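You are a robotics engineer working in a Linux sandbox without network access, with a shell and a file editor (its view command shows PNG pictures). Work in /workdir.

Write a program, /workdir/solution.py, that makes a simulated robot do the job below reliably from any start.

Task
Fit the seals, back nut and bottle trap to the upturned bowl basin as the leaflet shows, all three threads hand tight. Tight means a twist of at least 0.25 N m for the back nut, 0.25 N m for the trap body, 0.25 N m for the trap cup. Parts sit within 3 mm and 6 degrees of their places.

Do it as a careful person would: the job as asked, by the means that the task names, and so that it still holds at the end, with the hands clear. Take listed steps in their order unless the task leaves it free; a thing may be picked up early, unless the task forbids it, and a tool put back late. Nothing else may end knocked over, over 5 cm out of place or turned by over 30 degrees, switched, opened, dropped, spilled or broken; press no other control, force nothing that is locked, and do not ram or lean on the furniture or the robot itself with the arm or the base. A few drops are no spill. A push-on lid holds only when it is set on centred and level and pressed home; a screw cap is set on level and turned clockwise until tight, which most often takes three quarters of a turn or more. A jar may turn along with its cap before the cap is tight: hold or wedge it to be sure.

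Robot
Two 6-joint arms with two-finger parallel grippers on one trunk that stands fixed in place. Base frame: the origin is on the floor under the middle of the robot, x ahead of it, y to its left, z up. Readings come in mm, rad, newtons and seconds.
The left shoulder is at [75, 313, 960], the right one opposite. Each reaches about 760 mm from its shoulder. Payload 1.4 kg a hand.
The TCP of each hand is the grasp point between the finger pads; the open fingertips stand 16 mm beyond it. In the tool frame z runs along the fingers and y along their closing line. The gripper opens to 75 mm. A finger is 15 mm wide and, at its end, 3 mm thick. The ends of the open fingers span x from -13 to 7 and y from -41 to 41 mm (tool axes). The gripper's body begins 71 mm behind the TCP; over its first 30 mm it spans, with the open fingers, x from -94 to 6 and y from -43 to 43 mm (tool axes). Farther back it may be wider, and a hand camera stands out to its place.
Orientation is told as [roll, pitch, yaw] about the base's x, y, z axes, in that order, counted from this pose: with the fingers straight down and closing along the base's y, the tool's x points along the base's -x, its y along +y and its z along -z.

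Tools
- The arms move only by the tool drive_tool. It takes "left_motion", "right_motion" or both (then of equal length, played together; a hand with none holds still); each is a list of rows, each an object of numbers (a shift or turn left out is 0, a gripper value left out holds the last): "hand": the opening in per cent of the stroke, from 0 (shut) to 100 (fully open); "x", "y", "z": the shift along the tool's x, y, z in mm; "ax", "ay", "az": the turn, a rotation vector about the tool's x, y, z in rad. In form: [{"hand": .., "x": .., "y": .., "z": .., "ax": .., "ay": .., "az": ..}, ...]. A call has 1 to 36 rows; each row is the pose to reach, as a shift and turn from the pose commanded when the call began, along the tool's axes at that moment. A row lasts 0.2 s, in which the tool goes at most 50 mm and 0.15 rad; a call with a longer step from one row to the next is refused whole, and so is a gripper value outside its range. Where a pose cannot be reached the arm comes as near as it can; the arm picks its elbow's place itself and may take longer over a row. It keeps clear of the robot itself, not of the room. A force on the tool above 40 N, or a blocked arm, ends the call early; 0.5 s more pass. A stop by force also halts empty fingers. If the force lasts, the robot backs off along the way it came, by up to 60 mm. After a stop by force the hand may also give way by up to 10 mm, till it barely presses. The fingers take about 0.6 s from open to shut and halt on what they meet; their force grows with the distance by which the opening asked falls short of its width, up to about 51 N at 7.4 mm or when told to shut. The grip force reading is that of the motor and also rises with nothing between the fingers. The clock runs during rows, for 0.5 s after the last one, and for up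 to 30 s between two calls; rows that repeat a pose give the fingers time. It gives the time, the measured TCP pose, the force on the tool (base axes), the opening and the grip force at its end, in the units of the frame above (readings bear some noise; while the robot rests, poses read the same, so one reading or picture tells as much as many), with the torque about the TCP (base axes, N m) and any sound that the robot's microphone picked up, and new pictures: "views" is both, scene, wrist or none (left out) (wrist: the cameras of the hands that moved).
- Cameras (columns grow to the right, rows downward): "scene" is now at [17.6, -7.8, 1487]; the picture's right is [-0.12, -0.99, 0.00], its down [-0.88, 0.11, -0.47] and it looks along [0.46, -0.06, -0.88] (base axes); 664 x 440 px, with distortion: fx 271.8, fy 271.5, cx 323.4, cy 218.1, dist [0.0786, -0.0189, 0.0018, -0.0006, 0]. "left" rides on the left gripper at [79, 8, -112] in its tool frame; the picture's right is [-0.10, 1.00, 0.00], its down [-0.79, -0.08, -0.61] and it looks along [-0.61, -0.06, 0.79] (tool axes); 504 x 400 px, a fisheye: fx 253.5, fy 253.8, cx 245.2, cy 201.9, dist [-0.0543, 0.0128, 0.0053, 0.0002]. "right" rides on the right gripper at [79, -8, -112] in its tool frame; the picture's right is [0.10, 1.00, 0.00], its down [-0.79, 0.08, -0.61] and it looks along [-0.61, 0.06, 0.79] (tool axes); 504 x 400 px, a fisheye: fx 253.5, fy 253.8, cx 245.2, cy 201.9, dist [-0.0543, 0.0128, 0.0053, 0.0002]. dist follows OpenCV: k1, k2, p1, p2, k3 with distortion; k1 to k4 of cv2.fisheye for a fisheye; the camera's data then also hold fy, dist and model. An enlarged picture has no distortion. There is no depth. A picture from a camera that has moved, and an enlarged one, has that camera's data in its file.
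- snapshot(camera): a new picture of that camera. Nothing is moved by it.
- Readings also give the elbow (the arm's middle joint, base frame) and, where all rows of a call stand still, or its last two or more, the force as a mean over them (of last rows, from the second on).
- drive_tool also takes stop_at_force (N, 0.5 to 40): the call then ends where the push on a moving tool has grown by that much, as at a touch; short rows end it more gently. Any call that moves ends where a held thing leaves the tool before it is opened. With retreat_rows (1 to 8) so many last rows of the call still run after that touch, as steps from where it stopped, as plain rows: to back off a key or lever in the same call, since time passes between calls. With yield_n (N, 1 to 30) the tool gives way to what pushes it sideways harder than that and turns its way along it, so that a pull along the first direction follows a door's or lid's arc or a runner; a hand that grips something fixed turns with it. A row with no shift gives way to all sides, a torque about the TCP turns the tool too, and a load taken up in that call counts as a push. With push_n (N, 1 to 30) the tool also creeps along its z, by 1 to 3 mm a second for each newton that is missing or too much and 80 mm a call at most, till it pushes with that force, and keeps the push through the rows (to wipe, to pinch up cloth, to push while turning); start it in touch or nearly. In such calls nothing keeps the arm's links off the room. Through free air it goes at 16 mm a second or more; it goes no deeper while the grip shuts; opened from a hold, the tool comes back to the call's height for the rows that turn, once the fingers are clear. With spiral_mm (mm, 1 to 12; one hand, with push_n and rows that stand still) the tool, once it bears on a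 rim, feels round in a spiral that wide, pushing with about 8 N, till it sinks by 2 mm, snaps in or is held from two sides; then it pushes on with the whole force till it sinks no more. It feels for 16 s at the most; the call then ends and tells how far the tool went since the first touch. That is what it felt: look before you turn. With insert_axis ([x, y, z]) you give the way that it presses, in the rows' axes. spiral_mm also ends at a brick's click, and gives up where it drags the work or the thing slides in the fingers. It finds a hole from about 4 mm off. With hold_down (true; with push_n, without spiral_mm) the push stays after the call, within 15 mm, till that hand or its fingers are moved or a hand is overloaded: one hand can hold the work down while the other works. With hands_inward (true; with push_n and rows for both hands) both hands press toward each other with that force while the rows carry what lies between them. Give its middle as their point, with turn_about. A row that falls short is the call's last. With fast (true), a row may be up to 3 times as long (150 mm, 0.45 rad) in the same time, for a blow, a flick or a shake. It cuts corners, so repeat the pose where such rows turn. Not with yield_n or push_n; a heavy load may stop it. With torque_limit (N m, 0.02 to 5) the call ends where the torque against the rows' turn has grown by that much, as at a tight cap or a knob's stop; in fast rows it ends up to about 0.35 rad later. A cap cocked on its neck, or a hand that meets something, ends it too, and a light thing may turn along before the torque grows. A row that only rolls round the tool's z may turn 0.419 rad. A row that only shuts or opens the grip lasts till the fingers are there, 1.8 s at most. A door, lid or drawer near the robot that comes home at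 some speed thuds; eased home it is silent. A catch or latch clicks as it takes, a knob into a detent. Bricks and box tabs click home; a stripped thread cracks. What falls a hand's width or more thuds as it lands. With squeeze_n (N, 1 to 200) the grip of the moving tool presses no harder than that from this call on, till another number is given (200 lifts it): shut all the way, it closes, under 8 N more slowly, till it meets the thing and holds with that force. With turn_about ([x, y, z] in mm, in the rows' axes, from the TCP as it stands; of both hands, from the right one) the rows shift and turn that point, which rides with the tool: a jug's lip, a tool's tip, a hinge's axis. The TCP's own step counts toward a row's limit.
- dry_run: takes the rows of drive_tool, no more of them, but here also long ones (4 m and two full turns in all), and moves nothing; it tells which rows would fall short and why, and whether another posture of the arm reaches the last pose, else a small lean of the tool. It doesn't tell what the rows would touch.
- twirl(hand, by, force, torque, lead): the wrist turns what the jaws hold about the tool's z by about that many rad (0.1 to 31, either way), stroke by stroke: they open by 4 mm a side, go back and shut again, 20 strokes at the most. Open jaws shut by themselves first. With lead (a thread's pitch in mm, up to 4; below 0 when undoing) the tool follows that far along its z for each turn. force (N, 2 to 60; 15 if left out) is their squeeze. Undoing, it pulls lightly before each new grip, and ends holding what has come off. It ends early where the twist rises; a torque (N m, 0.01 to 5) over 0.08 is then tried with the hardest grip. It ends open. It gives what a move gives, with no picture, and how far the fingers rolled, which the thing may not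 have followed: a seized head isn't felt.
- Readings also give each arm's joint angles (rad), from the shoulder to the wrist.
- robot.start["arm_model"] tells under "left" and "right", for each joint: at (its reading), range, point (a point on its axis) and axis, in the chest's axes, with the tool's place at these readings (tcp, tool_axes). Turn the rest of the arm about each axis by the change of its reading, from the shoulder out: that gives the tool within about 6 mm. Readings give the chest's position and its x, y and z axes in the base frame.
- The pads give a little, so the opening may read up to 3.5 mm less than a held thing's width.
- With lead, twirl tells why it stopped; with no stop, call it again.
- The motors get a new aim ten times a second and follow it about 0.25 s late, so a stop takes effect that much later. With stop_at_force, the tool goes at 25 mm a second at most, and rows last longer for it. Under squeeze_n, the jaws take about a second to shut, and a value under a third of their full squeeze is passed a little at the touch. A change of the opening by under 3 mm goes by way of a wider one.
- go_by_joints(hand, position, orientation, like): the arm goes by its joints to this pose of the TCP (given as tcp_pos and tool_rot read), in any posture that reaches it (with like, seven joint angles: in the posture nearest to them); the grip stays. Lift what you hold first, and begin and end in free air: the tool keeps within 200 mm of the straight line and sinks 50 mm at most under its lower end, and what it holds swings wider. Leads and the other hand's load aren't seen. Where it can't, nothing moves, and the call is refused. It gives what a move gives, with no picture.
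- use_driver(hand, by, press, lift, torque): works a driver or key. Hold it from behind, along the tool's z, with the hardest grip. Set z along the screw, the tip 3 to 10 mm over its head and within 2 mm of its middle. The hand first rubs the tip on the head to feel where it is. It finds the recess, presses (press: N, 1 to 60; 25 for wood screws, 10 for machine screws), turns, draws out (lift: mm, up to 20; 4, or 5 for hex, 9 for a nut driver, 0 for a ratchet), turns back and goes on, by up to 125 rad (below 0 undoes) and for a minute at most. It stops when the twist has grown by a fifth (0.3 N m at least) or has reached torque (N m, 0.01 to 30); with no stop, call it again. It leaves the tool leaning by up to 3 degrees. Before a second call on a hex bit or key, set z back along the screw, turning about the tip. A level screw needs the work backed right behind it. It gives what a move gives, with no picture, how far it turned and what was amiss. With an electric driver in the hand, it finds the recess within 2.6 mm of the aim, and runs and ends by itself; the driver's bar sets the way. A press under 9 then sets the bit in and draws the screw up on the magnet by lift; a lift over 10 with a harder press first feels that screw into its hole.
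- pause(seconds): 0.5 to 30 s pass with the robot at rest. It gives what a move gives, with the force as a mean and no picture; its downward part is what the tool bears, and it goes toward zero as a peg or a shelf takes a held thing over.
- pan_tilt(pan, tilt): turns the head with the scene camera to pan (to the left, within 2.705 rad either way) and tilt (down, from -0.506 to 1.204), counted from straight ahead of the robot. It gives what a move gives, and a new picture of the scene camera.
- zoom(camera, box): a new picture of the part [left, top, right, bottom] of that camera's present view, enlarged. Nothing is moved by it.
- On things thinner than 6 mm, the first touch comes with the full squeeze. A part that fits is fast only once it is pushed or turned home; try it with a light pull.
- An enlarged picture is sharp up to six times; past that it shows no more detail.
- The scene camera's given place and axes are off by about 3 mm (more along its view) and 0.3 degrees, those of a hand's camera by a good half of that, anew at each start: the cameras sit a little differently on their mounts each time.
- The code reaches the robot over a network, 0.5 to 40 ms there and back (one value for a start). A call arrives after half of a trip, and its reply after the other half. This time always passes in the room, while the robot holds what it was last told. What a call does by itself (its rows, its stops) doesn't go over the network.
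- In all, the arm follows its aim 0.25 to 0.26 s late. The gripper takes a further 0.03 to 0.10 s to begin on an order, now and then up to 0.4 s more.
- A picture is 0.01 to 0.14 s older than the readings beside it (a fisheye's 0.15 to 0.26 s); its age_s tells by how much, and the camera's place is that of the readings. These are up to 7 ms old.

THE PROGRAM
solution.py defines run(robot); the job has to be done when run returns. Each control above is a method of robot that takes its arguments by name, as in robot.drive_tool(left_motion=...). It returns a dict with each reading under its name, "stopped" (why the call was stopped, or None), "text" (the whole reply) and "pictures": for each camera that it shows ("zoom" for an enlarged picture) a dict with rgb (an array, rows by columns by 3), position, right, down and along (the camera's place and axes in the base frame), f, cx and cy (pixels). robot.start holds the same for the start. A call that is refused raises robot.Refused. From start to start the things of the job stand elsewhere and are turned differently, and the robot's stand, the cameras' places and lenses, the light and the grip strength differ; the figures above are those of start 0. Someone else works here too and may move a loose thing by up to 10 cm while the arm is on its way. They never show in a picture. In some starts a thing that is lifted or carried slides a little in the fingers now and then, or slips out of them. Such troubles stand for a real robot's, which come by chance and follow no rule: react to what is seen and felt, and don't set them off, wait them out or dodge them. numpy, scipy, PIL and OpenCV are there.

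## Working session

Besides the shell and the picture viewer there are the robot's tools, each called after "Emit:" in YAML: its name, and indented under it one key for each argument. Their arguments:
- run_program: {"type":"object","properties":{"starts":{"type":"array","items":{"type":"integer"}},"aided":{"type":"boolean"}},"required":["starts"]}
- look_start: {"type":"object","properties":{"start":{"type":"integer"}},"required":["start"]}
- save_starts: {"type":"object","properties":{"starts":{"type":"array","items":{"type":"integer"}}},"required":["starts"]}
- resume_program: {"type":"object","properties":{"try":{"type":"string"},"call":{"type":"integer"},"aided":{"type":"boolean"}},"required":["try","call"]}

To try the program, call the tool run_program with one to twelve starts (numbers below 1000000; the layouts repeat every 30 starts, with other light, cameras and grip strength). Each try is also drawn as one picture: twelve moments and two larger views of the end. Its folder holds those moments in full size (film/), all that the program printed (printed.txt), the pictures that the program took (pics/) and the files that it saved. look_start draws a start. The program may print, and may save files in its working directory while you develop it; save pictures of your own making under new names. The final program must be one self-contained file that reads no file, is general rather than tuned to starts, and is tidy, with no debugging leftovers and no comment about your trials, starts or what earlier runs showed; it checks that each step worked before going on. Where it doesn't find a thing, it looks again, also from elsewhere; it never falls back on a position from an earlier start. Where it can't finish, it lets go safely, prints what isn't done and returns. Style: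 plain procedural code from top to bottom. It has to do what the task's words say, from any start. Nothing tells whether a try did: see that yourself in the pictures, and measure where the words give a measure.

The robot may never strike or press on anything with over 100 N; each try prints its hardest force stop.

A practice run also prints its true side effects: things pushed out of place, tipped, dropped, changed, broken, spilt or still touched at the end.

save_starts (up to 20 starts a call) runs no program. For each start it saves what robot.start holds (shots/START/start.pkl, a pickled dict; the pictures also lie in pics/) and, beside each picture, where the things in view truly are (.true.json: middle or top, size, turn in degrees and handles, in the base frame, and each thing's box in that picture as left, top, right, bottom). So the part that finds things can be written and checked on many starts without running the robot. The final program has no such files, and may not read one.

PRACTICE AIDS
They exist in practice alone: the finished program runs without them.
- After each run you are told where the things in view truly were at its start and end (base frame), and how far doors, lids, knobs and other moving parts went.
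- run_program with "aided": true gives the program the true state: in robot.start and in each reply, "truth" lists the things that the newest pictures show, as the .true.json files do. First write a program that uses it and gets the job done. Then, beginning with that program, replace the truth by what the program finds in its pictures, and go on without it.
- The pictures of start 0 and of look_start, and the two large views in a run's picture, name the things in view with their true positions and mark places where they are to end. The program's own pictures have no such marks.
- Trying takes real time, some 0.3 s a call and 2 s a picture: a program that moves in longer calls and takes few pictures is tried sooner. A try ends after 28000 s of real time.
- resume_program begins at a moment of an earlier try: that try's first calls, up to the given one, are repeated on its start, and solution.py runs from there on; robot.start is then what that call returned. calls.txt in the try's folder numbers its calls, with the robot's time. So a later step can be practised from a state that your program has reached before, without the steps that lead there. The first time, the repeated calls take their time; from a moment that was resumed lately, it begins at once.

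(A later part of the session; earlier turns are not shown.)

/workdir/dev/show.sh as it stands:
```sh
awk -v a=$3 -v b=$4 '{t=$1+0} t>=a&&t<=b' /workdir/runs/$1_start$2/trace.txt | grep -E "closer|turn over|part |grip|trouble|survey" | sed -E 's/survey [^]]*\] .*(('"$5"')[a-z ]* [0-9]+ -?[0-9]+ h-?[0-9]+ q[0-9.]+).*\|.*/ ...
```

```bash
cd /workdir; cp dev/bak24/solution.py solution.py; for d in runs/044_*; do grep "## RESULT" $d/trace.txt | sed -E "s/^/${d:14} /; s/c[0-9]+ (n[0-9]+) ## RESULT/\1/" | cut -c1-230; done; grep -h -c "turn over.*ends" runs/044_*/trace.txt | tr '\n' ' '
```

```text
2043 107s n15 trap body T[601.0, -296.0] z0 yaw-173 tilt0 ['OK'] 
2043 189s n25 dip tube T[534.0, -360.0] z0 yaw-78 tilt0 ['OK'] 
2043 312s n38 trap cup T[678.0, -231.0] z0 yaw128 tilt0 ["it isn't where it lay", 'OK'] 
2043 677s n72 trap body T[458.0, -471.0] z-11 yaw-27 tilt90 ["it isn't where it lay", 'OK'] 
2045 271s n29 trap body T[486.0, -318.0] z-11 yaw117 tilt90 ['OK'] 
2045 587s n61 dip tube T[590.0, -356.0] z0 yaw-107 tilt90 ['OK'] 
2045 942s n98 trap cup T[407.0, -298.0] z-6 yaw134 tilt90 ["it isn't where it lay", 'OK'] 
2045 1060s n115 trap cup T[727.0, -674.0] z-737 yaw110 tilt90 ['not seen', 'not seen', 'not seen'] T[727.0, -674.0] z-737 yaw110 tilt90
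2047 109s n15 trap body T[582.0, -233.0] z0 yaw170 tilt0 ['OK'] 
2047 339s n34 dip tube T[526.0, -182.0] z-2 yaw87 tilt90 ['the fingers missed it', 'it has fallen over where neither a', "it isn't where it lay"] T[496.0, -199.0] z-6 yaw78 tilt90
2049 103s n15 trap body T[362.0, -214.0] z0 yaw115 tilt0 ['OK'] 
2049 347s n39 dip tube T[504.0, -527.0] z-6 yaw-176 tilt90 ['OK'] 
2049 480s n56 trap cup T[656.0, -273.0] z-11 yaw-42 tilt90 ['not seen', 'not seen', 'not seen'] T[656.0, -273.0] z-11 yaw-42 tilt90
2051 108s n15 trap body T[526.0, -373.0] z0 yaw-111 tilt0 ['OK'] 
2051 360s n40 dip tube T[570.0, -480.0] z-3 yaw-119 tilt90 ['OK'] 
2051 516s n58 trap cup T[579.0, -334.0] z-7 yaw-61 tilt133 ['not seen', "it isn't where it lay", 'not seen'] T[579.0, -334.0] z-7 yaw-61 tilt133
2054 205s n26 trap body T[645.0, -614.0] z0 yaw6 tilt90 ['stopped in row 13 (right hand): th', "it isn't where it lay", 'not seen'] T[835.0, -597.0] z-11 yaw13 tilt90
2058 116s n15 trap body T[384.0, -230.0] z0 yaw63 tilt0 ['OK'] 
2058 260s n32 dip tube T[640.0, -729.0] z-731 yaw9 tilt90 ['not seen', 'not seen', 'not seen'] T[640.0, -729.0] z-731 yaw9 tilt90
2060 287s n29 trap body T[614.0, -589.0] z-11 yaw-30 tilt90 ['OK'] 
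2060 547s n53 dip tube T[474.0, -234.0] z-5 yaw103 tilt90 ['OK'] 
2060 1097s n104 trap cup T[591.0, -258.0] z0 yaw34 tilt180 ["it isn't where it lay", 'OK'] 
2060 1228s n121 trap cup T[791.0, 505.0] z-12 yaw108 tilt90 ['it has fallen over where neither a', 'it has fallen over where neither a', 'it has fallen over where neither a'] T[791.0, 505.0] z-12 yaw108 tilt90
2061 115s n15 trap body T[563.0, -291.0] z0 yaw85 tilt0 ['OK'] 
2061 377s n40 dip tube T[583.0, -381.0] z-6 yaw-106 tilt90 ['OK'] 
2061 642s n65 trap cup T[535.0, -245.0] z-6 yaw6 tilt90 ['OK'] 
2061 1140s n109 trap cup T[578.0, -398.0] z0 yaw41 tilt180 ['the arm is held up', 'stopped in row 8 (right hand): the', 'stopped in row 8 (right hand): the'] T[411.0, -549.0] z-6 yaw-25 tilt90
2063 105s n15 trap body T[462.0, -309.0] z0 yaw-76 tilt0 ['OK'] 
2063 357s n40 dip tube T[538.0, -374.0] z-3 yaw-114 tilt90 ['OK'] 
2063 691s n71 trap cup T[636.0, -352.0] z-11 yaw-168 tilt90 ['OK'] 
2063 800s n82 trap body T[409.0, -298.0] z0 yaw-73 tilt0 ["it isn't where it lay", 'OK'] 
2067 383s n38 trap body T[419.0, -350.0] z-11 yaw86 tilt90 ['OK'] 
2067 508s n56 dip tube None ["it isn't where it lay", "it isn't where it lay", 'not seen', 'not seen'] T[-26.0, -481.0] z-729 yaw-86 tilt90
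2069 119s n16 trap body T[665.0, -101.0] z0 yaw-174 tilt0 ['OK'] 
2069 217s n26 dip tube T[360.0, -80.0] z0 yaw-135 tilt0 ['OK'] 
2069 411s n43 trap cup T[641.0, -266.0] z-12 yaw-85 tilt90 ['OK'] 
2069 566s n58 trap cup T[537.0, 352.0] z0 yaw-70 tilt0 ['stopped in row 8 (left hand): the ', 'OK'] 
1 3 1 1 2 1 0 4 2 2 1 0 
```

```bash
cd /workdir; for d in runs/044_*; do echo -n "${d:14}: "; grep "## dropped" $d/trace.txt | sed -E 's/.*dropped (trap |dip )([a-z]+) [0-9]+ [0-9]+ \[ *[-0-9.]+ +[-0-9.]+ +([0-9]+)[^]]*\].*/\2 \3/' | tr '\n' ','; echo; done; sh dev/show.sh 044 2054 75 150 "trap body" | tail -8; sh dev/show.sh 044 2061 680 1150 "trap cup" | grep -v " sv " | cut -c1-125; sh dev/show.sh 044 2047 170 260 "dip tube" | grep -v " sv "| cut -c1-125
```

```text
2043: body 964,tube 933,cup 895,body 974,
2045: body 966,tube 948,cup 978,cup 980,
2047: body 954,tube 954,
2049: body 975,tube 918,cup 962,
2051: body 964,tube 936,cup 870,
2054: body 973,
2058: body 983,tube 949,
2060: body 983,tube 925,cup 989,cup 923,
2061: body 969,tube 954,cup 993,cup 958,
2063: body 960,tube 930,cup 869,body 978,
2067: body 963,
2069: body 977,tube 931,cup 880,cup 993,
115s n14 # closer trap body on its side trap body on its side [0.38 0.86 0.40 0.40 0.66 0.41 0.45 0.42] T[645.0, -614.0] z0 yaw6 tilt90
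115s n14 # turn over trap body by its ends right 0.49 [54.00 -3.20 0.00 -120.00] [450.00 -560.00 720.32]
120s n15   part trap body by its ends [5.97 2.64 13.86] [-0.82 -0.05 -1.39] 0.62 None
122s n16   part trap body by its ends [-5.15 -0.23 0.42] [0.53 -0.10 1.63] 0.81 None
126s n16   grip 65.70 50.70
133s n17 ## trouble trap body stopped in row 13 (right hand): the held thing left the tool; the commanded pose is now the measured one
143s n19 sv none {'trap body': 0.46, 'trap body on its side': 0.52, 'trap body upside down': 0.55}

680s n69   part trap cup [-0.22 -0.07 1.18] [-0.46 0.34 0.00] 0.65 T[357.0, -468.0] z0 yaw89 tilt0
684s n69   grip 55.90 55.00
695s n70 ## trouble trap cup dropped
734s n74 # closer trap cup on its side trap cup upside down [0.63 0.49 0.49 0.50 0.46 0.41 0.43 0.89] T[578.0, -398.0] z0 yaw
734s n74 # turn over trap cup upside down right 1.58 [-42.00 -120.00 90.00 50.00] [380.00 -455.00 724.08]
746s n75   part trap cup upside down [-3.53 0.54 -0.96] [-0.04 0.04 0.00] 0.99 None
748s n76   part trap cup upside down [-0.15 -0.63 0.32] [0.06 0.01 -0.00] 0.99 None
758s n76   grip 56.20 54.90
823s n81 # closer trap cup on its side trap cup on its side [0.47 0.77 0.40 0.43 0.68 0.46 0.37 0.46] T[374.0, -454.0] z-3 ya
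823s n81 # turn over trap cup by its ends right 0.60 [0.00 -40.35 0.00 -90.00] [380.00 -385.00 724.09]
830s n82   part trap cup by its ends [-3.29 0.47 -7.20] [-0.04 0.02 -0.27] 0.72 None
832s n83   part trap cup by its ends [0.77 -0.72 -0.23] [0.17 -0.10 0.29] 0.75 None
838s n83   grip 51.90 54.00
902s n88 # closer trap cup on its side trap cup on its side [0.44 0.62 0.40 0.41 0.70 0.37 0.44 0.41] T[380.0, -393.0] z-3 ya
902s n88 # turn over trap cup on its side right 0.60 [0.00 1.88 0.00 50.00] [415.00 -525.00 723.93]
908s n89   part trap cup on its side [0.52 0.38 -7.17] [-0.00 0.19 -0.42] 0.70 None
910s n90   part trap cup on its side [0.50 -0.47 -2.86] [-0.01 0.85 -0.06] 0.58 None
916s n90   grip 54.70 55.00
982s n95 # closer trap cup on its side trap cup on its side [0.42 0.79 0.43 0.43 0.62 0.36 0.40 0.40] T[404.0, -537.0] z-7 ya
982s n95 # turn over trap cup on its side right 1.58 [-42.00 59.19 90.00 -90.00] [380.00 -385.00 724.02]
997s n96   part trap cup on its side [-0.31 -0.54 -15.21] [0.19 -0.16 -0.24] 0.71 None
1000s n97   part trap cup on its side [-1.24 -1.98 -1.17] [0.17 -0.14 -0.53] 0.69 None
1006s n97 ## trouble trap cup the arm is held up
1051s n101 # closer trap cup on its side trap cup on its side [0.39 0.66 0.47 0.44 0.64 0.43 0.40 0.41] T[404.0, -537.0] z-7 
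1051s n101 # turn over trap cup on its side right 0.30 [48.00 -113.93 -90.00 -90.00] [380.00 -385.00 725.51]
1062s n102   part trap cup on its side [-2.45 -4.33 1.21] [0.46 -0.42 1.09] 0.91 None
1064s n103   part trap cup on its side [0.04 -0.01 0.61] [-0.11 0.10 0.02] 0.89 None
1069s n103   grip 55.60 53.70
1073s n103 ## trouble trap cup stopped in row 8 (right hand): the held thing left the tool; the commanded pose is now the mea
1116s n107 # closer trap cup on its side trap cup on its side [0.45 0.63 0.42 0.38 0.62 0.40 0.46 0.46] T[408.0, -546.0] z-6 
1116s n107 # turn over trap cup on its side right 0.30 [48.00 -114.80 -90.00 -90.00] [380.00 -385.00 724.45]
1127s n108   part trap cup on its side [-3.69 -3.59 1.44] [0.56 -0.27 -0.03] 0.86 None
1129s n109   part trap cup on its side [0.15 -0.45 0.64] [-0.27 0.14 -0.08] 0.94 None
1137s n109   grip 55.30 55.50
1140s n109 ## trouble trap cup stopped in row 8 (right hand): the held thing left the tool; the commanded pose is now the mea

205s n24 # closer dip tube on its side dip tube on its side [0.33 0.90 0.42 0.46 0.88 0.40 0.44] T[526.0, -182.0] z-2 yaw87 t
205s n24 # turn over dip tube by its ends right 0.07 [35.00 77.87 -0.00 -110.00] [415.00 -490.00 719.03]
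211s n25   part dip tube by its ends [5.10 14.61 -10.95] [-0.01 0.14 0.27] 0.76 None
214s n26   part dip tube by its ends [-1.06 -3.15 4.50] [0.06 0.28 1.10] 0.68 None
229s n26   grip 0.00 44.00
229s n26 ## trouble dip tube the fingers missed it
```

```bash
cd /workdir; ls; ls dev; md5sum solution.py; cat dev/final.py; wc -l dev/p*.py
```

```text
__pycache__
dev
pics
runs
shots
solution.py
start0
an.py
b1.py
b2.py
bak18
bak19
bak20
bak21
bak22
bak23
bak24
base0.py
base1.py
build.sh
bundle.py
cal1.py
cal2.py
cal3.py
cal_0.pkl
cal_18.pkl
dims.py
e1.py
e10.py
e11.py
e12.py
e13.py
e14.py
e15.py
e2.py
e3.py
e4.py
e5.py
e6.py
e7.py
e8.py
e9.py
ed.py
ex.py
final.py
h1.py
h2.py
h3.py
h4.py
h5.py
h6.py
h7.py
h8.py
h9.py
k1.py
k2.py
k3.py
k4.py
kin.py
kin0.py
lib.py
m1.py
m1049.png
m2.py
m3.py
m4.py
meas.py
mkstate.py
mv.py
ok.py
old7.txt
old8.txt
p1_geom.py
p2_shapes.py
p3_vision.py
p4_arm.py
p5_motion.py
p6_survey.py
p7_plan.py
p8_job.py
q1.py
q2.py
q3.py
q4.py
q5.py
reach.py
rec.py
s1.py
show.sh
sm.py
st.py
stub.py
t1.py
t2.py
t3.py
t4.py
t5.py
t6.py
t7.py
t8.py
terms.pkl
tj.py
tr.py
tr1.png
vis0.py
vn.py
w1.py
w2.py
w3.py
w4.py
w5.py
w6.py
w7.py
w8.py
x1.png
x1.py
x2.py
x3.py
x4.py
16e20e609f5b9ccddf0b411da73a1922  solution.py
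# final.py : parts without their debugging lines -> ../solution.py, with a few lint checks
import glob,re,ast,builtins
src=''.join(l for f in sorted(glob.glob('/workdir/dev/p[0-9]_*.py')) for l in open(f) if not re.match(r'\s*(note|say)\(',l))
src=re.sub(r'\n+(# -{20,})',r'\n\n\n\1',src).rstrip()+'\n'
open('/workdir/solution.py','w').write(src); T=ast.parse(src)
for i,l in enumerate(src.split('\n'),1):
    if len(l)>120 or l!=l.rstrip(): print('long',i,len(l),l[:130])
loads={n.id for n in ast.walk(T) if isinstance(n,ast.Name) and isinstance(n.ctx,ast.Load)}
top={n.name for n in T.body if isinstance(n,ast.FunctionDef)}|{m.id for n in T.body if isinstance(n,ast.Assign) for t in n.targets for m in ast.walk(t) if isinstance(m,ast.Name)}
imp={(a.asname or a.name) for n in T.body if isinstance(n,(ast.Import,ast.ImportFrom)) for a in n.names}
print('unused globals',(top|imp)-loads)
for f in T.body:
    if isinstance(f,ast.FunctionDef):
        L={n.id for n in ast.walk(f) if isinstance(n,ast.Name) and isinstance(n.ctx,ast.Load)}
        S={n.id for n in ast.walk(f) if isinstance(n,ast.Name) and isinstance(n.ctx,ast.Store)}|{a.arg for a in ast.walk(f) if isinstance(a,ast.arg)}|{g.name for g in ast.walk(f) if isinstance(g,ast.FunctionDef) and g is not f}
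        if S-L-{'_'}: print('unused in',f.name,S-L-{'_'})
        if L-S-top-imp-set(dir(builtins)): print('UNDEFINED in',f.name,L-S-top-imp-set(dir(builtins)))
        if S&top: print('shadows in',f.name,S&top)
print(src.count('\n'),'lines;',re.findall(r'truth|open\(|pickle|debug|TODO',src))
   81 dev/p1_geom.py
  133 dev/p2_shapes.py
  236 dev/p3_vision.py
   50 dev/p4_arm.py
  225 dev/p5_motion.py
  217 dev/p6_survey.py
  237 dev/p7_plan.py
  609 dev/p8_job.py
 1788 total
```

```bash
cd /workdir/dev; for f in p*.py; do if [ -f bak24/$f ]; then diff -u bak24/$f $f; fi; done | head -400
```

```text
--- bak24/p2_shapes.py	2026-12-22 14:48:22.494792789 +0000
+++ p2_shapes.py	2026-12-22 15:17:25.608834110 +0000
@@ -79,6 +79,12 @@
             "height": 2 * shape["radius"], "radius": math.hypot(handle, shape["radius"])}
 
 
+def by_its_ends(shape):
+    """A shape laid along x, the line on which the fingers close, with its middle over the origin."""
+    lying = on_its_side(shape, shape["height"] / 2)
+    return {**lying, "lie": frame(rotation=turn(z=math.pi / 2)) @ lying["lie"]}
+
+
 DOME = np.array([(118.0, 0.0), (114.9, 7.6), (112.9, 15.1), (111.1, 22.4), (108.7, 29.5), (104.9, 36.1),
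                  (99.9, 42.0), (94.3, 47.2), (88.3, 51.8), (82.1, 55.8), (75.8, 59.2), (69.2, 61.9),
                  (62.6, 64.0), (56.0, 65.3), (49.3, 65.8), (42.6, 65.6)])
@@ -109,11 +115,12 @@
                "dip tube on its side": on_its_side(SHAPES["dip tube"], 35),
                "trap cup on its side": on_its_side(SHAPES["trap cup"], 32),
                "trap cup upside down": upside_down(SHAPES["trap cup"])})
+SHAPES.update({part + " by its ends": by_its_ends(SHAPES[part]) for part in ("trap body", "dip tube", "trap cup")})
 
 
 def forms_of(part):
     """The names of the ways in which a part may lie on the table, upright first."""
-    return [name for name in SHAPES if name.startswith(part)]
+    return [name for name in SHAPES if name.startswith(part) and not name.endswith("ends")]
 
 
 def part_of(form):
--- bak24/p6_survey.py	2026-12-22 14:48:22.495018979 +0000
+++ p6_survey.py	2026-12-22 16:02:42.399796679 +0000
@@ -37,10 +37,12 @@
     """An undistorted picture from the head, with masks of the bare table and of large and small things on it."""
     picture = robot.pan_tilt(pan=pan, tilt=1.0)["pictures"]["scene"]
     lens = np.array([[picture["f"], 0, picture["cx"]], [0, picture["fy"], picture["cy"]], [0, 0, 1]])
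-    rgb = cv2.GaussianBlur(cv2.undistort(picture["rgb"], lens, np.array(picture["dist"], float)), (0, 0), 0.7)
+    rgb, shown = (cv2.undistort(layer, lens, np.array(picture["dist"], float))
+                  for layer in (picture["rgb"], np.ones(picture["rgb"].shape[:2], np.uint8)))
+    rgb = cv2.GaussianBlur(rgb, (0, 0), 0.7)
     colour = np.log(rgb + 15.0)
     green = colour[..., 1] - colour[..., 0]
-    table = np.uint8(green > np.percentile(green, [45, 92]) @ [0.55, 0.45])
+    table = cv2.erode(shown, disc(2)) & (green > np.percentile(green, [45, 92]) @ [0.55, 0.45])
     outline = cv2.convexHull(cv2.findNonZero(largest_patch(opened(table, 2))))
     top = cv2.fillConvexPoly(np.zeros_like(table), outline, 1)
     even = abs(colour - np.log(cv2.medianBlur(rgb, 35) + 15.0)).max(2) < 0.25
@@ -127,11 +129,21 @@
     return quality, resting_at(apply(seen, centre), heading(seen))
 
 
+def small_things(world, view):
+    """Pixels of the small things in a view, leaving out the robot's own hands."""
+    small = np.float32(view["small"])
+    for hand, arm in world["arms"].items():
+        for ball in hand_balls(hand):
+            middle = apply(tool_now(arm), ball[:3])
+            radius = view["f"] * (ball[3] + 18) / max(100, (middle - view["position"]) @ view["along"])
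+            cv2.circle(small, np.int32(project(view, middle)).tolist(), round(radius), 0, -1)
+    return peaks(cv2.GaussianBlur(small, (0, 0), 16 * view["per_mm"]), 0.25, 42 * view["per_mm"])
+
+
 def try_shapes(robot, world, view, fits):
     """Add to each part's list of fits how well its shape matches each small thing in a view."""
-    pictures, thickness = [], cv2.GaussianBlur(np.float32(view["small"]), (0, 0), 16 * view["per_mm"])
-    table = world["basin"][2, 3]
-    for spot in peaks(thickness, 0.25, 42 * view["per_mm"]):
+    pictures, table = [], world["basin"][2, 3]
+    for spot in small_things(world, view):
         middle = on_level(view, spot, table + 15)
         if min(length(middle - foot) for foot in ARM_FOOT.values()) > 850:
             continue
@@ -184,7 +196,7 @@
 def survey(robot, world, pans, suspect):
     """Find the basin and the loose parts with the head, turning it through pans until all are clearly seen."""
     parts = [name for name in ORDER if name not in world["fitted"]]
-    fits, basin = {name: [] for name in SHAPES if name in parts or part_of(name) == suspect in parts}, None
+    fits, basin = {name: [] for name in parts + (forms_of(suspect) if suspect in parts else [])}, None
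     for pan in pans:
         view = head_view(robot, pan)
         if basin is None:
@@ -198,7 +210,7 @@
         map_fixtures(world, world["view"])
         note('view', view=view, found=found)
         say('survey', pan, basin[:3, 3], '; '.join(f'{name} {fit[1][0,3]:.0f} {fit[1][1,3]:.0f} h{heading(fit[1])/DEG:.0f} q{fit[0]:.2f}' for name, fit in found.items()), '|', {n: round(float(max([f[0] for f in fits[n]] + [0])), 2) for n in fits if part_of(n) == suspect})
-        if sum(quality > least_match(name) for name, (quality, _) in found.items()) == len(parts):
+        if all(name in found and found[name][0] > least_match(name) for name in parts):
             break
     if basin is None:
         raise RuntimeError("the basin is nowhere to be seen")
--- bak24/p7_plan.py	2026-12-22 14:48:22.495059709 +0000
+++ p7_plan.py	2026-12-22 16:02:42.400366479 +0000
@@ -4,7 +4,8 @@
 GRIPS = {"thick seal": (57, 1.0), "slip washer": (57, -3.0), "back nut": (51, 3.5), "stepped washer": (41, 5.7),
          "trap body": (46, 53.5), "dip tube": (29, 47.0), "cup seal": (55, -3.0), "trap cup": (57, 28.0),
          "trap body on its side": (46, 14.0), "trap body upside down": (55, 52.0), "dip tube on its side": (29, 6.0),
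-         "trap cup on its side": (57, 12.0), "trap cup upside down": (57, 22.0)}
+         "trap cup on its side": (57, 12.0), "trap cup upside down": (57, 22.0),
+         "trap body by its ends": (66, 22.0), "dip tube by its ends": (62, 6.0), "trap cup by its ends": (52, 22.0)}
 # Heights over the table: of a part's underside at the mouth that it has to pass and where it comes to rest,
 # and the lowest that the fingertips may go there.
 FITS = {"thick seal": (114, 74, 75.5), "slip washer": (114, 83, 85), "back nut": (114, 94, 88),
@@ -20,7 +21,8 @@
 ROLLS = np.array([-90, -75, -60, 60, 75, 90]) * DEG
 POSTURES = [(hand, tilt) for hand in ARM_FOOT for tilt in np.arange(17.5, 63, 2.5) * DEG]
 TABLE_POSTURES = POSTURES + [(hand, tilt) for hand in ARM_FOOT for tilt in np.arange(-35, 15, 5) * DEG]
-TURNING_TILTS = np.array([-42, -20, 0, 20, 35, 48]) * DEG
+TURNING_TILTS = np.array([-42, 48]) * DEG
+FALLEN_TILTS = np.r_[TURNING_TILTS, np.array([-20, 0, 20, 35, 42, 54, 60]) * DEG]
 
 
 def tool_for(point, bearing, tilt, roll=0.0):
@@ -189,28 +191,33 @@
     return max(plans, key=lambda plan: plan[0])
 
 
-def plan_turn_over(world, form):
-    """How to take a fallen part so that it can be swung a quarter turn toward upright, or else be laid down better.
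+def way_to_turn_over(world, form):
+    """The best way to take a fallen part, if possible so that it can be swung a quarter turn toward upright.
 
-    Gives the hand, tilt and bearing to take it by, the swing, and a spot and bearing that allow any tilt.
+    Gives its ease, the hand, tilt and bearing, and the swing.
     """
-    plans, postures = [], list(itertools.product(ARM_FOOT, TURNING_TILTS))
-    for side, first in ((1, TURNING_TILTS[0]), (-1, TURNING_TILTS[-1])):
+    plans, postures = [], list(itertools.product(ARM_FOOT, FALLEN_TILTS))
+    for side, first in zip((1, -1), TURNING_TILTS):
         along = None if SHAPES[form]["round"] else [heading(world["loose"][form]) + side * 90 * DEG]
         for (hand, tilt), (easy, bearing) in ways_to_take(world, form, postures, along).items():
-            swing = side * 90 * DEG * (tilt == first)
-            plans.append((min(easy, 0.6) * (3 if swing else 1), hand, tilt, bearing, swing))
-    easy, hand, tilt, bearing, swing = max(plans)
+            swing = side * 90 * DEG * (tilt == first and not form.endswith("ends"))
+            plans.append((min(easy, 0.6 - 0.1 * abs(tilt)) * (3 if swing else 1), hand, tilt, bearing, swing))
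+    return max(plans)
+
+
+def spot_to_turn_over(world, form, hand, tilt):
+    """A spot and a bearing where a hand can put a fallen part down and swing it, if possible with room to roll."""
     balls, cylinders, places = hand_balls(hand), posts(world, [form]), []
-    for spot in free_spots(world, form, ARM_FOOT[hand])[:30]:
-        points = [spot + UP * height for height in (15, 80)]
-        places += [(min(ease(world, hand, points, onto, slant, balls, cylinders) for slant in TURNING_TILTS[[0, -1]]),
-                    -len(places), onto, spot.tolist()) for onto in BEARINGS]
+    for spot in free_spots(world, form, ARM_FOOT[hand])[:45]:
+        points, roomy = [spot + UP * height for height in (15, 80)], bare_share(world["view"], spot, 95)
+        for onto in BEARINGS:
+            easy = min(ease(world, hand, points, onto, slant, balls, cylinders) for slant in (*TURNING_TILTS, tilt))
+            places.append((min(easy, 0.5) * roomy ** 3, easy, onto, spot.tolist()))
         if max(places)[0] > 0.45:
             break
-    if easy <= 0 or not places or max(places)[0] <= 0:
-        raise RuntimeError("it has fallen over, and neither arm can stand it up")
-    return hand, tilt, bearing, swing, np.array(max(places)[3]), max(places)[2]
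+    if not places or max(places)[0] <= 0:
+        raise RuntimeError("it has fallen over, and there is no room to stand it up")
+    return np.array(max(places)[3]), max(places)[2]
 
 
 def plan_strokes(world, name, busy):
--- bak24/p8_job.py	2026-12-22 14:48:22.495109749 +0000
+++ p8_job.py	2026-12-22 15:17:25.611730902 +0000
@@ -315,9 +315,22 @@
 
 
 def turn_over(world, form):
-    """Take a fallen part and put it down on a free spot, a quarter turn nearer to upright if the arm can."""
-    hand, tilt, bearing, swing, spot, onto = plan_turn_over(world, form)
-    say('# turn over', form, hand, np.degrees([tilt, bearing, swing, onto]), spot)
+    """Take a fallen part and put it down on a free spot, a quarter turn nearer to upright if the arm can.
+
+    A lying part that is hard to grip across is fetched by its ends.
+    """
+    way = way_to_turn_over(world, form)
+    if form.endswith("side") and way[0] < 0.15:
+        ends, loose = part_of(form) + " by its ends", dict(world["loose"])
+        loose[ends] = loose.pop(form) @ SHAPES[form]["lie"] @ inverse(SHAPES[ends]["lie"])
+        other = way_to_turn_over({**world, "loose": loose}, ends)
+        if other[0] > way[0]:
+            way, form, world["loose"] = other, ends, loose
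+    easy, hand, tilt, bearing, swing = way
+    if easy <= 0:
+        raise RuntimeError("it has fallen over where neither arm can take it")
+    spot, onto = spot_to_turn_over(world, form, hand, tilt + swing)
+    say('# turn over', form, hand, easy, np.degrees([tilt, bearing, swing, onto]), spot)
     arm, shape = take_over(world, hand), SHAPES[part_of(form)]
     pick(arm, world, form, tilt, bearing)
     if swing:
```

```bash
cd /workdir; python3 dev/final.py; md5sum solution.py; cat dev/ok.py | head -60; cat dev/show.sh; cat dev/build.sh; ls runs | tail -8
```

```text
unused globals {'run'}
UNDEFINED in run {'trouble'}
1751 lines; []
41e7c1c1a3ad1670a88bc8998eeef863  solution.py
# ok.py run : summary from traces
import glob,sys,re
for f in sorted(glob.glob(f'/workdir/runs/{sys.argv[1]}_*/trace.txt')):
    T=open(f).read().split('\n'); d=[l for l in T if '## done' in l]
    print(f.split('/')[-2],len(d),d[-1].split()[:2] if d else '',T[-2],[re.sub(r' n\d+ ## FAILED','',l)[:110] for l in T if 'FAILED' in l])
awk -v a=$3 -v b=$4 '{t=$1+0} t>=a&&t<=b' /workdir/runs/$1_start$2/trace.txt | grep -E "closer|turn over|part |grip|trouble|survey" | sed -E 's/survey [^]]*\] .*(('"$5"')[a-z ]* [0-9]+ -?[0-9]+ h-?[0-9]+ q[0-9.]+).*\|.*/sv \1/; s/survey .*\|/sv none/; s/ c[0-9]+ / /' | cut -c1-150; echo
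#!/bin/bash
# build.sh exp.py : parts + recorder + experiment
cd /workdir/dev; cat p[0-9]_*.py rec.py "$@" > ../solution.py; python3 -m py_compile ../solution.py && echo built
044_start2051
044_start2054
044_start2058
044_start2060
044_start2061
044_start2063
044_start2067
044_start2069
```

```bash
cd /workdir; grep -v '^\s*\(note\|say\)(' dev/p8_job.py | sed -n 1,330p
```

```text
# ---------------------------------------------------------------- looking with a hand

def fingers(arm):
    return [({"tint": "plain", "opening": arm["opening"]}, tool_now(arm))]


def stack_things(world, stack):
    return [(shape, stack @ placing) for shape, placing in stack_group(world)]


def see_stack(arm, world, picture, guess, spread, blockers=()):
    """The basin's pose as this arm sees it, and its firmness."""
    best, wide = (guess, 0.0, None), max(20, 1.6 * spread)
    for start, width, slant in ((guess, spread, min(spread / 4, 6)), (guess, wide, min(wide / 4, 6)), (None, 16, 8)):
        sight = locate(picture, stack_group(world), best[0] if start is None else start, width, slant * DEG,
                       fingers(arm) + list(blockers), 4 * DEG)
        if sight[1] > best[1] + 0.05:
            best = sight
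        if best[1] > 0.5 + 0.006 * spread:
            break
    if best[1] < 0.36:
        raise RuntimeError("the basin isn't where it stood")
    return best[0], best[2]


def see_loose(arm, name, place, spread):
    """A loose part's pose as this arm sees it, and its firmness."""
    shape = SHAPES[name]
    picture = hand_picture(arm, apply(place, middle_of(name)), shape["radius"] + shape["height"] / 3 + spread + 8)
    seen, quality, firmness = locate(picture, [(shape, shape["lie"])], place, spread, 1.5 * DEG, fingers(arm),
                                     0.0 if shape["round"] else (10 + 0.75 * spread) * DEG)
    if quality < least_match(name):
        raise RuntimeError("it isn't where it lay")
    return seen, firmness


def see_load(arm, picture, blockers=()):
    """Renew where the held part sits in the hand, unless the fingers and the blockers hide it."""
    shape, tool, best = SHAPES[arm["load"]], tool_now(arm), (None, 0.35)
    group, blockers = [(shape, shape["lie"])], fingers(arm) + list(blockers)
    if len(contour(picture, group, tool @ arm["hold"], blockers)) < 25:
        best = tool @ arm["hold"], 1.0
    for spread, slant, spin in ((4, 4 * DEG, 4 * DEG), (12, 16 * DEG, 30 * DEG)):
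        seen, quality, _ = locate(picture, group, tool @ arm["hold"], spread, slant, blockers,
                                  spin if shape["flats"] else 0.0)
        if quality > best[1] + 0.05:
            best = seen, quality
        if best[1] > 0.66:
            break
    if best[0] is None or not grips(arm, arm["load"]):
        raise RuntimeError("it doesn't sit in the hand as it did")
    arm["hold"] = inverse(tool) @ best[0]


def see_load_and_stack(arm, world, stack, spread):
    """Look at the held part and the stack in one picture; gives the stack's pose and its firmness."""
    shape, part = SHAPES[arm["load"]], tool_now(arm) @ arm["hold"]
    middle = min(load_height(arm, stack), stack_top(world)) - 10 + shape["height"] / 3
    picture = hand_picture(arm, apply(stack, UP * middle), 58 + shape["height"] / 3)
    seen, firmness = see_stack(arm, world, picture, stack, spread, [(shape, part)])
    see_load(arm, picture, stack_things(world, seen))
    return seen, firmness


def see_fitted(arm, world, name, placing, stack, spread):
    """Look for a part near a placing on the stack; gives the stack's pose, the part's placing and how sure that is."""
    shape = SHAPES[name]
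    under = {"fitted": {other: pose for other, pose in world["fitted"].items() if other != name}}
    picture = hand_picture(arm, apply(stack, UP * (placing[2, 3] + shape["height"] / 3 - 8)),
                           52 + shape["height"] / 3 + spread)
    stack = see_stack(arm, under, picture, stack, spread, [(shape, stack @ placing)])[0]
    blockers = fingers(arm) + stack_things(under, stack)
    doubt = np.array([0.3, 0.3, 5, 0.005, 0.005, 0.2] if name in THREADED else [1.2, 1.2, 5, 0.025, 0.025, 0.2])
    fits = [refine(picture, [(shape, frame())], stack @ raised(placing, up) @ frame(rotation=turn(z=spin)),
                   stack @ placing, doubt, blockers)
            for up in (-3, 0, 3) for spin in (np.arange(-30, 30, 12) * DEG if shape["flats"] else [0.0])]
    seen, sureness, _ = max(fits, key=lambda entry: entry[1] - 0.02 * abs(gap(stack @ placing, entry[0])[2]))
    return stack, frame((inverse(stack) @ seen)[:3, 3], turn(z=heading(inverse(stack) @ seen))), sureness


def views_of_stack(world, hand):
    """Tool poses well within an arm's reach from which its camera sees the stack, and how far back they stand."""
    top = apply(world["basin"], UP * (stack_top(world) + 60))
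    balls, cylinders = hand_balls(hand), posts(world)
    for back in range(0, 300, 40):
        views = [(top - turn(z=bearing)[:, 0] * back, bearing, tilt)
                 for bearing in np.arange(-90, 91, 10) * DEG for tilt in np.arange(15, 60, 10) * DEG]
        views = [view for view in views if ease(world, hand, view[:1], *view[1:], balls, cylinders, 60.0) > 0.3]
        if len(views) > 5:
            return [tool_for(*view) for view in views], back
    raise RuntimeError("the hand can't get a view of the basin")


def calibrate(world, hand):
    """Learn where a hand's camera sits from the sight of its fingers, and how the arm errs from views of the basin."""
    arm, spreads = take_over(world, hand), [32, 12, 10]
    arm["terms"], arm["doubt"] = np.zeros(15), np.diag(ARM_DOUBT ** 2)
    for share in (0.5, 0.17, 0.83, 0.35, 0.65, 0.0):
        views, back = views_of_stack(world, hand)
        travel(arm, world, views[int(share * len(views))])
        if len(spreads) == 3:
            tool = tool_now(arm)
            seen, quality, _ = locate(hand_picture(arm, apply(tool, (0, 0, -3)), 56),
                                      [(finger_pair(arm["opening"]), frame())], tool, 7, 0.1 * DEG)
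            if quality > 0.7:
                arm["mount"] = frame(-(inverse(tool) @ seen)[:3, 3]) @ arm["mount"]
        picture = hand_picture(arm, apply(world["basin"], UP * (stack_top(world) - 25)), 65 + spreads[0] + back / 4)
        with contextlib.suppress(RuntimeError):
            learn(arm, *see_stack(arm, world, picture, world["basin"], spreads[0]), world["basin"][:3, 3], (1, 1, 1))
            del spreads[0]
        if not spreads:
            return
    raise RuntimeError("the hand's camera doesn't find the basin")


# ---------------------------------------------------------------- handling a part

PARKED = {"left": ((230, 500, 990), 30 * DEG), "right": ((230, -500, 990), -30 * DEG)}


def shoulder_arc(arm, joints, depths):
    """Joint angles that lower the hand by these depths with the shoulder alone."""
    reach = length(chain(arm["hand"], joints)[0][:2, 3] - ARM_FOOT[arm["hand"]][:2]) - SHOULDER
    return joints + np.outer(depths, [0, 1 / reach, 0, 0, 0, 0])


def rise(arm, pose, height):
    """Joint angles from a tool pose up to a height: straight up while the arm reaches, then by the shoulder alone."""
    path, least = [joints_at(arm, pose)], min(5.0, room_at(arm, pose))
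    for up in np.arange(15, height - pose[2, 3] + 7, 15):
        if room_at(arm, raised(pose, up)) < least:
            return path + list(shoulder_arc(arm, path[-1], -np.arange(15, height - pose[2, 3] - up + 22, 15)))
        path.append(joints_at(arm, raised(pose, up)))
    return path


def travel(arm, world, goal):
    """Go to a tool pose: up, across by the joints at the lowest clear height, and down."""
    start, balls = tool_now(arm), hand_balls(arm["hand"], arm["opening"]) + [0, 0, 0, 1]
    cylinders = np.vstack([posts(world), (0, 0, 2000, world["basin"][2, 3] + 50)])
    if arm["load"]:
        balls = np.vstack([balls, np.r_[apply(arm["hold"], UP * 20), 36]])
    routes = []
    for height in min(start[2, 3], goal[2, 3]) + np.arange(0, 300, 20):
        up, down = rise(arm, start, height), rise(arm, goal, height)[::-1]
        count = int(max(abs(down[0] - up[-1]) / [0.07, 0.07, 0.09, 0.12, 0.12, 0.12])) + 2
        across = np.linspace(up[-1], down[0], count)
        room = min(clearance(world, arm, joints, balls, cylinders) for joints in across)
        routes.append((room - 0.5 * len(routes), [*up[1:], up[-1], *across, down[0], *down]))
        if room > 25:
            break
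    arm["parked"] = False
    drive(arm, max(routes, key=lambda route: route[0])[1])


def park(arm, world):
    if not arm["parked"]:
        travel(arm, world, tool_for(*PARKED[arm["hand"]], 0.0))
        arm["parked"] = True


def busy_hand(world):
    return next((hand for hand, arm in world["arms"].items() if not arm["parked"]), None)


def take_over(world, hand):
    """Give the table to one arm."""
    if busy_hand(world) not in (None, hand):
        park(world["arms"][busy_hand(world)], world)
    return world["arms"][hand]


def grips(arm, name):
    return -5 < arm["opening"] - GRIPS[name][0] < 8


def shut(arm, name, force):
    send(arm, [arm["aim"]] * 4, grip=0.0, squeeze_n=force)
    if not grips(arm, name):
        raise RuntimeError("the fingers missed it")


def let_go(arm):
    """Take the strain out of the arm, so that it stays put, and open the fingers."""
    arm["load"] = None
    send(arm, [resting(arm, arm["aim"], arm["read"])] * 2)
    send(arm, [arm["aim"]] * 4, grip=OPEN)


def grasp(arm, name, place, goal):
    """Go down to a tool pose, take the part that lies at place and lift it."""
    drive(arm, line(arm, goal, 5))
    settle(arm, goal, 1.0)
    shut(arm, name, 60)
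    tool = tool_now(arm)
    arm["load"] = name
    squared = wrapped(heading(tool) + 90 * DEG - heading(place), math.pi)
    arm["hold"] = inverse(tool) @ place @ frame(rotation=turn(z=squared))
    arm["hold"][1, 3] = 0
    drive(arm, line(arm, raised(tool, 30), 8))
    see_load(arm, hand_picture(arm, apply(tool_now(arm) @ arm["hold"], middle_of(name)), 50))


def pick(arm, world, name, tilt, bearing):
    """Close in on a loose part by sight and take it."""
    shape, place, tips = SHAPES[name], world["loose"][name], pick_height(world, name)
    travel(arm, world, tool_for(place[:3, 3] + UP * (shape["height"] + 30), bearing, tilt))
    for spread in (26, 6):
        seen, firmness = see_loose(arm, name, place, spread)
        if not shape["round"]:
            bearing += wrapped(heading(seen) - heading(place), 60 * DEG)
        place = learn(arm, seen, firmness, world["loose"][name][:3, 3], (8, 8, 2.5))
        if spread > 6:
            nearer = tool_for(place[:3, 3] + UP * (max(tips, shape["height"] - 10) + 14), bearing, tilt)
            drive(arm, line(arm, nearer, 8))
    del world["loose"][name]
    grasp(arm, name, place, tool_for(place[:3, 3] + UP * tips, bearing, tilt))


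def pull_nearer(world, name, hand, hook, pull, angles):
    """Hook the shut fingertips over a ring that lies beyond any grip, pull it in, and see where it has got to."""
    arm, place = take_over(world, hand), world["loose"][name]
    travel(arm, world, tool_for(place[:3, 3] + hook + UP * 30 + pull / 4, *angles))
    send(arm, [arm["aim"]] * 4, grip=0.0, squeeze_n=10)
    for spread, height in ((26, 12), (6, 8)):
        place = learn(arm, *see_loose(arm, name, place, spread), world["loose"][name][:3, 3], (8, 8, 2.5))
        drive(arm, line(arm, tool_for(place[:3, 3] + hook + UP * height, *angles), 5))
    start, end = (tool_for(place[:3, 3] + hook + way, *angles) for way in (0.0, pull))
    push = -UP * (1.0 + 4 * WEIGHTS.get(name, 0.2))
    follow(arm, line(arm, start, 2), push)
    follow(arm, line(arm, end, 4, start), push)
    drive(arm, line(arm, raised(frame(-0.1 * pull) @ end, 30), 5))
    seen = see_loose(arm, name, frame(0.6 * pull) @ place, 26)[0]
    world["loose"][name] = frame([*seen[:2, 3], world["basin"][2, 3]], turn(z=heading(seen)))
    let_go(arm)


def load_height(arm, base):
    return (inverse(base) @ tool_now(arm) @ arm["hold"])[2, 3]


def carrying_pose(arm, base, height, tilt, bearing):
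    """The tool pose that puts the held part on the axis of a base pose, with its underside at a height."""
    rotation = tool_for(np.zeros(3), bearing, tilt)[:3, :3]
    rotation = turn(*np.cross(rotation @ arm["hold"][:3, 2], base[:3, 2])) @ rotation
    return frame(apply(base, UP * height) - rotation @ arm["hold"][:3, 3], rotation)


def sink(arm, base, floor, limit, drift=0.0):
    """Lower the held part to a height over a base pose, pressing up to limit (N) where it sticks.

    Each step also goes sideways by drift (mm, base axes), and the push leans that way.
    """
    rotation, press = tool_now(arm)[:3, :3], 0.0
    for _ in range(20):
        before = load_height(arm, base)
        if before < floor + 1 or press > limit:
            break
        step = min(before - floor, 4 if press else 12)
        place = apply(tool_now(arm), arm["hold"][:3, 3]) - UP * step + drift
        follow(arm, line(arm, frame(place - rotation @ arm["hold"][:3, 3], rotation), 3), press * (0.4 * drift - UP))
        press = 0.0 if before - load_height(arm, base) > 0.45 * step else press + 1.0
    anchor_aim(arm)


def set_down(arm, world, spot, tilt, bearing):
    """Stand the held part on a free spot of the table."""
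    name = arm["load"]
    travel(arm, world, carrying_pose(arm, frame(spot), 18, tilt, bearing))
    sink(arm, frame(spot), -8, 1.0)
    part = tool_now(arm) @ arm["hold"]
    let_go(arm)
    world["loose"][name], world["at stack"] = frame([*part[:2, 3], spot[2]], turn(z=heading(part))), None


def look_closer(world, form):
    """Tell with a hand's camera which way up a part lies; gives the name of that form."""
    takes = ways_to_take(world, form, TABLE_POSTURES)
    hand, tilt = max(takes, key=lambda posture: min(takes[posture][0], 0.4) - 0.25 * abs(posture[1] - 35 * DEG))
    if takes[hand, tilt][0] < 0:
        return form
    arm, place, fits = take_over(world, hand), world["loose"][form], []
    foot = apply(place, middle_of(form) * [1, 1, 0])
    travel(arm, world, tool_for(foot + UP * (SHAPES[form]["height"] + 30), takes[hand, tilt][1], tilt))
    picture = hand_picture(arm, foot + UP * 28, 80)
    for other in forms_of(part_of(form)):
        shape, spin = SHAPES[other], 0.0 if SHAPES[other]["round"] else 30 * DEG
        for angle in np.arange(0, 360, 60) * DEG if spin else [0.0]:
            guess = frame(foot, turn(z=heading(place) + angle)) @ frame(-middle_of(other) * [1, 1, 0])
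            fits.append((*locate(picture, [(shape, shape["lie"])], guess, 18, 1.5 * DEG, fingers(arm), spin), other))
    seen, quality, _, other = max(fits, key=lambda entry: entry[1])
    if quality < least_match(other):
        raise RuntimeError("it isn't where it lay")
    del world["loose"][form]
    world["loose"][other] = frame([*seen[:2, 3], foot[2]], turn(z=heading(seen)))
    return other


def turn_over(world, form):
    """Take a fallen part and put it down on a free spot, a quarter turn nearer to upright if the arm can.

    A lying part that is hard to grip across is fetched by its ends.
    """
    way = way_to_turn_over(world, form)
    if form.endswith("side") and way[0] < 0.15:
        ends, loose = part_of(form) + " by its ends", dict(world["loose"])
        loose[ends] = loose.pop(form) @ SHAPES[form]["lie"] @ inverse(SHAPES[ends]["lie"])
        other = way_to_turn_over({**world, "loose": loose}, ends)
        if other[0] > way[0]:
            way, form, world["loose"] = other, ends, loose
    easy, hand, tilt, bearing, swing = way
    if easy <= 0:
        raise RuntimeError("it has fallen over where neither arm can take it")
    spot, onto = spot_to_turn_over(world, form, hand, tilt + swing)
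    arm, shape = take_over(world, hand), SHAPES[part_of(form)]
    pick(arm, world, form, tilt, bearing)
    if swing:
        upright = tool_for(np.zeros(3), 0.0, tilt + swing)[:3, :3].T
        below = shape["radius"] if SHAPES[form]["round"] else shape["height"] / 2
        arm["hold"] = frame(apply(arm["hold"], middle_of(form)) - upright[:, 2] * below, upright)
    set_down(arm, world, spot, tilt + swing, onto)


def line_up(arm, world, stack, aside, tilt, bearing):
    """Bring the held part by sight onto the shoulder's arc that passes aside of the middle of the stack's mouth."""
    mouth = FITS[arm["load"]][0]
    for attempt in range(6):
        stack = see_load_and_stack(arm, world, stack, 4)[0]
        hover = np.clip(load_height(arm, stack) - mouth, 2.5, 5.0)
        entry = frame(aside) @ carrying_pose(arm, stack, mouth, tilt, bearing)
```

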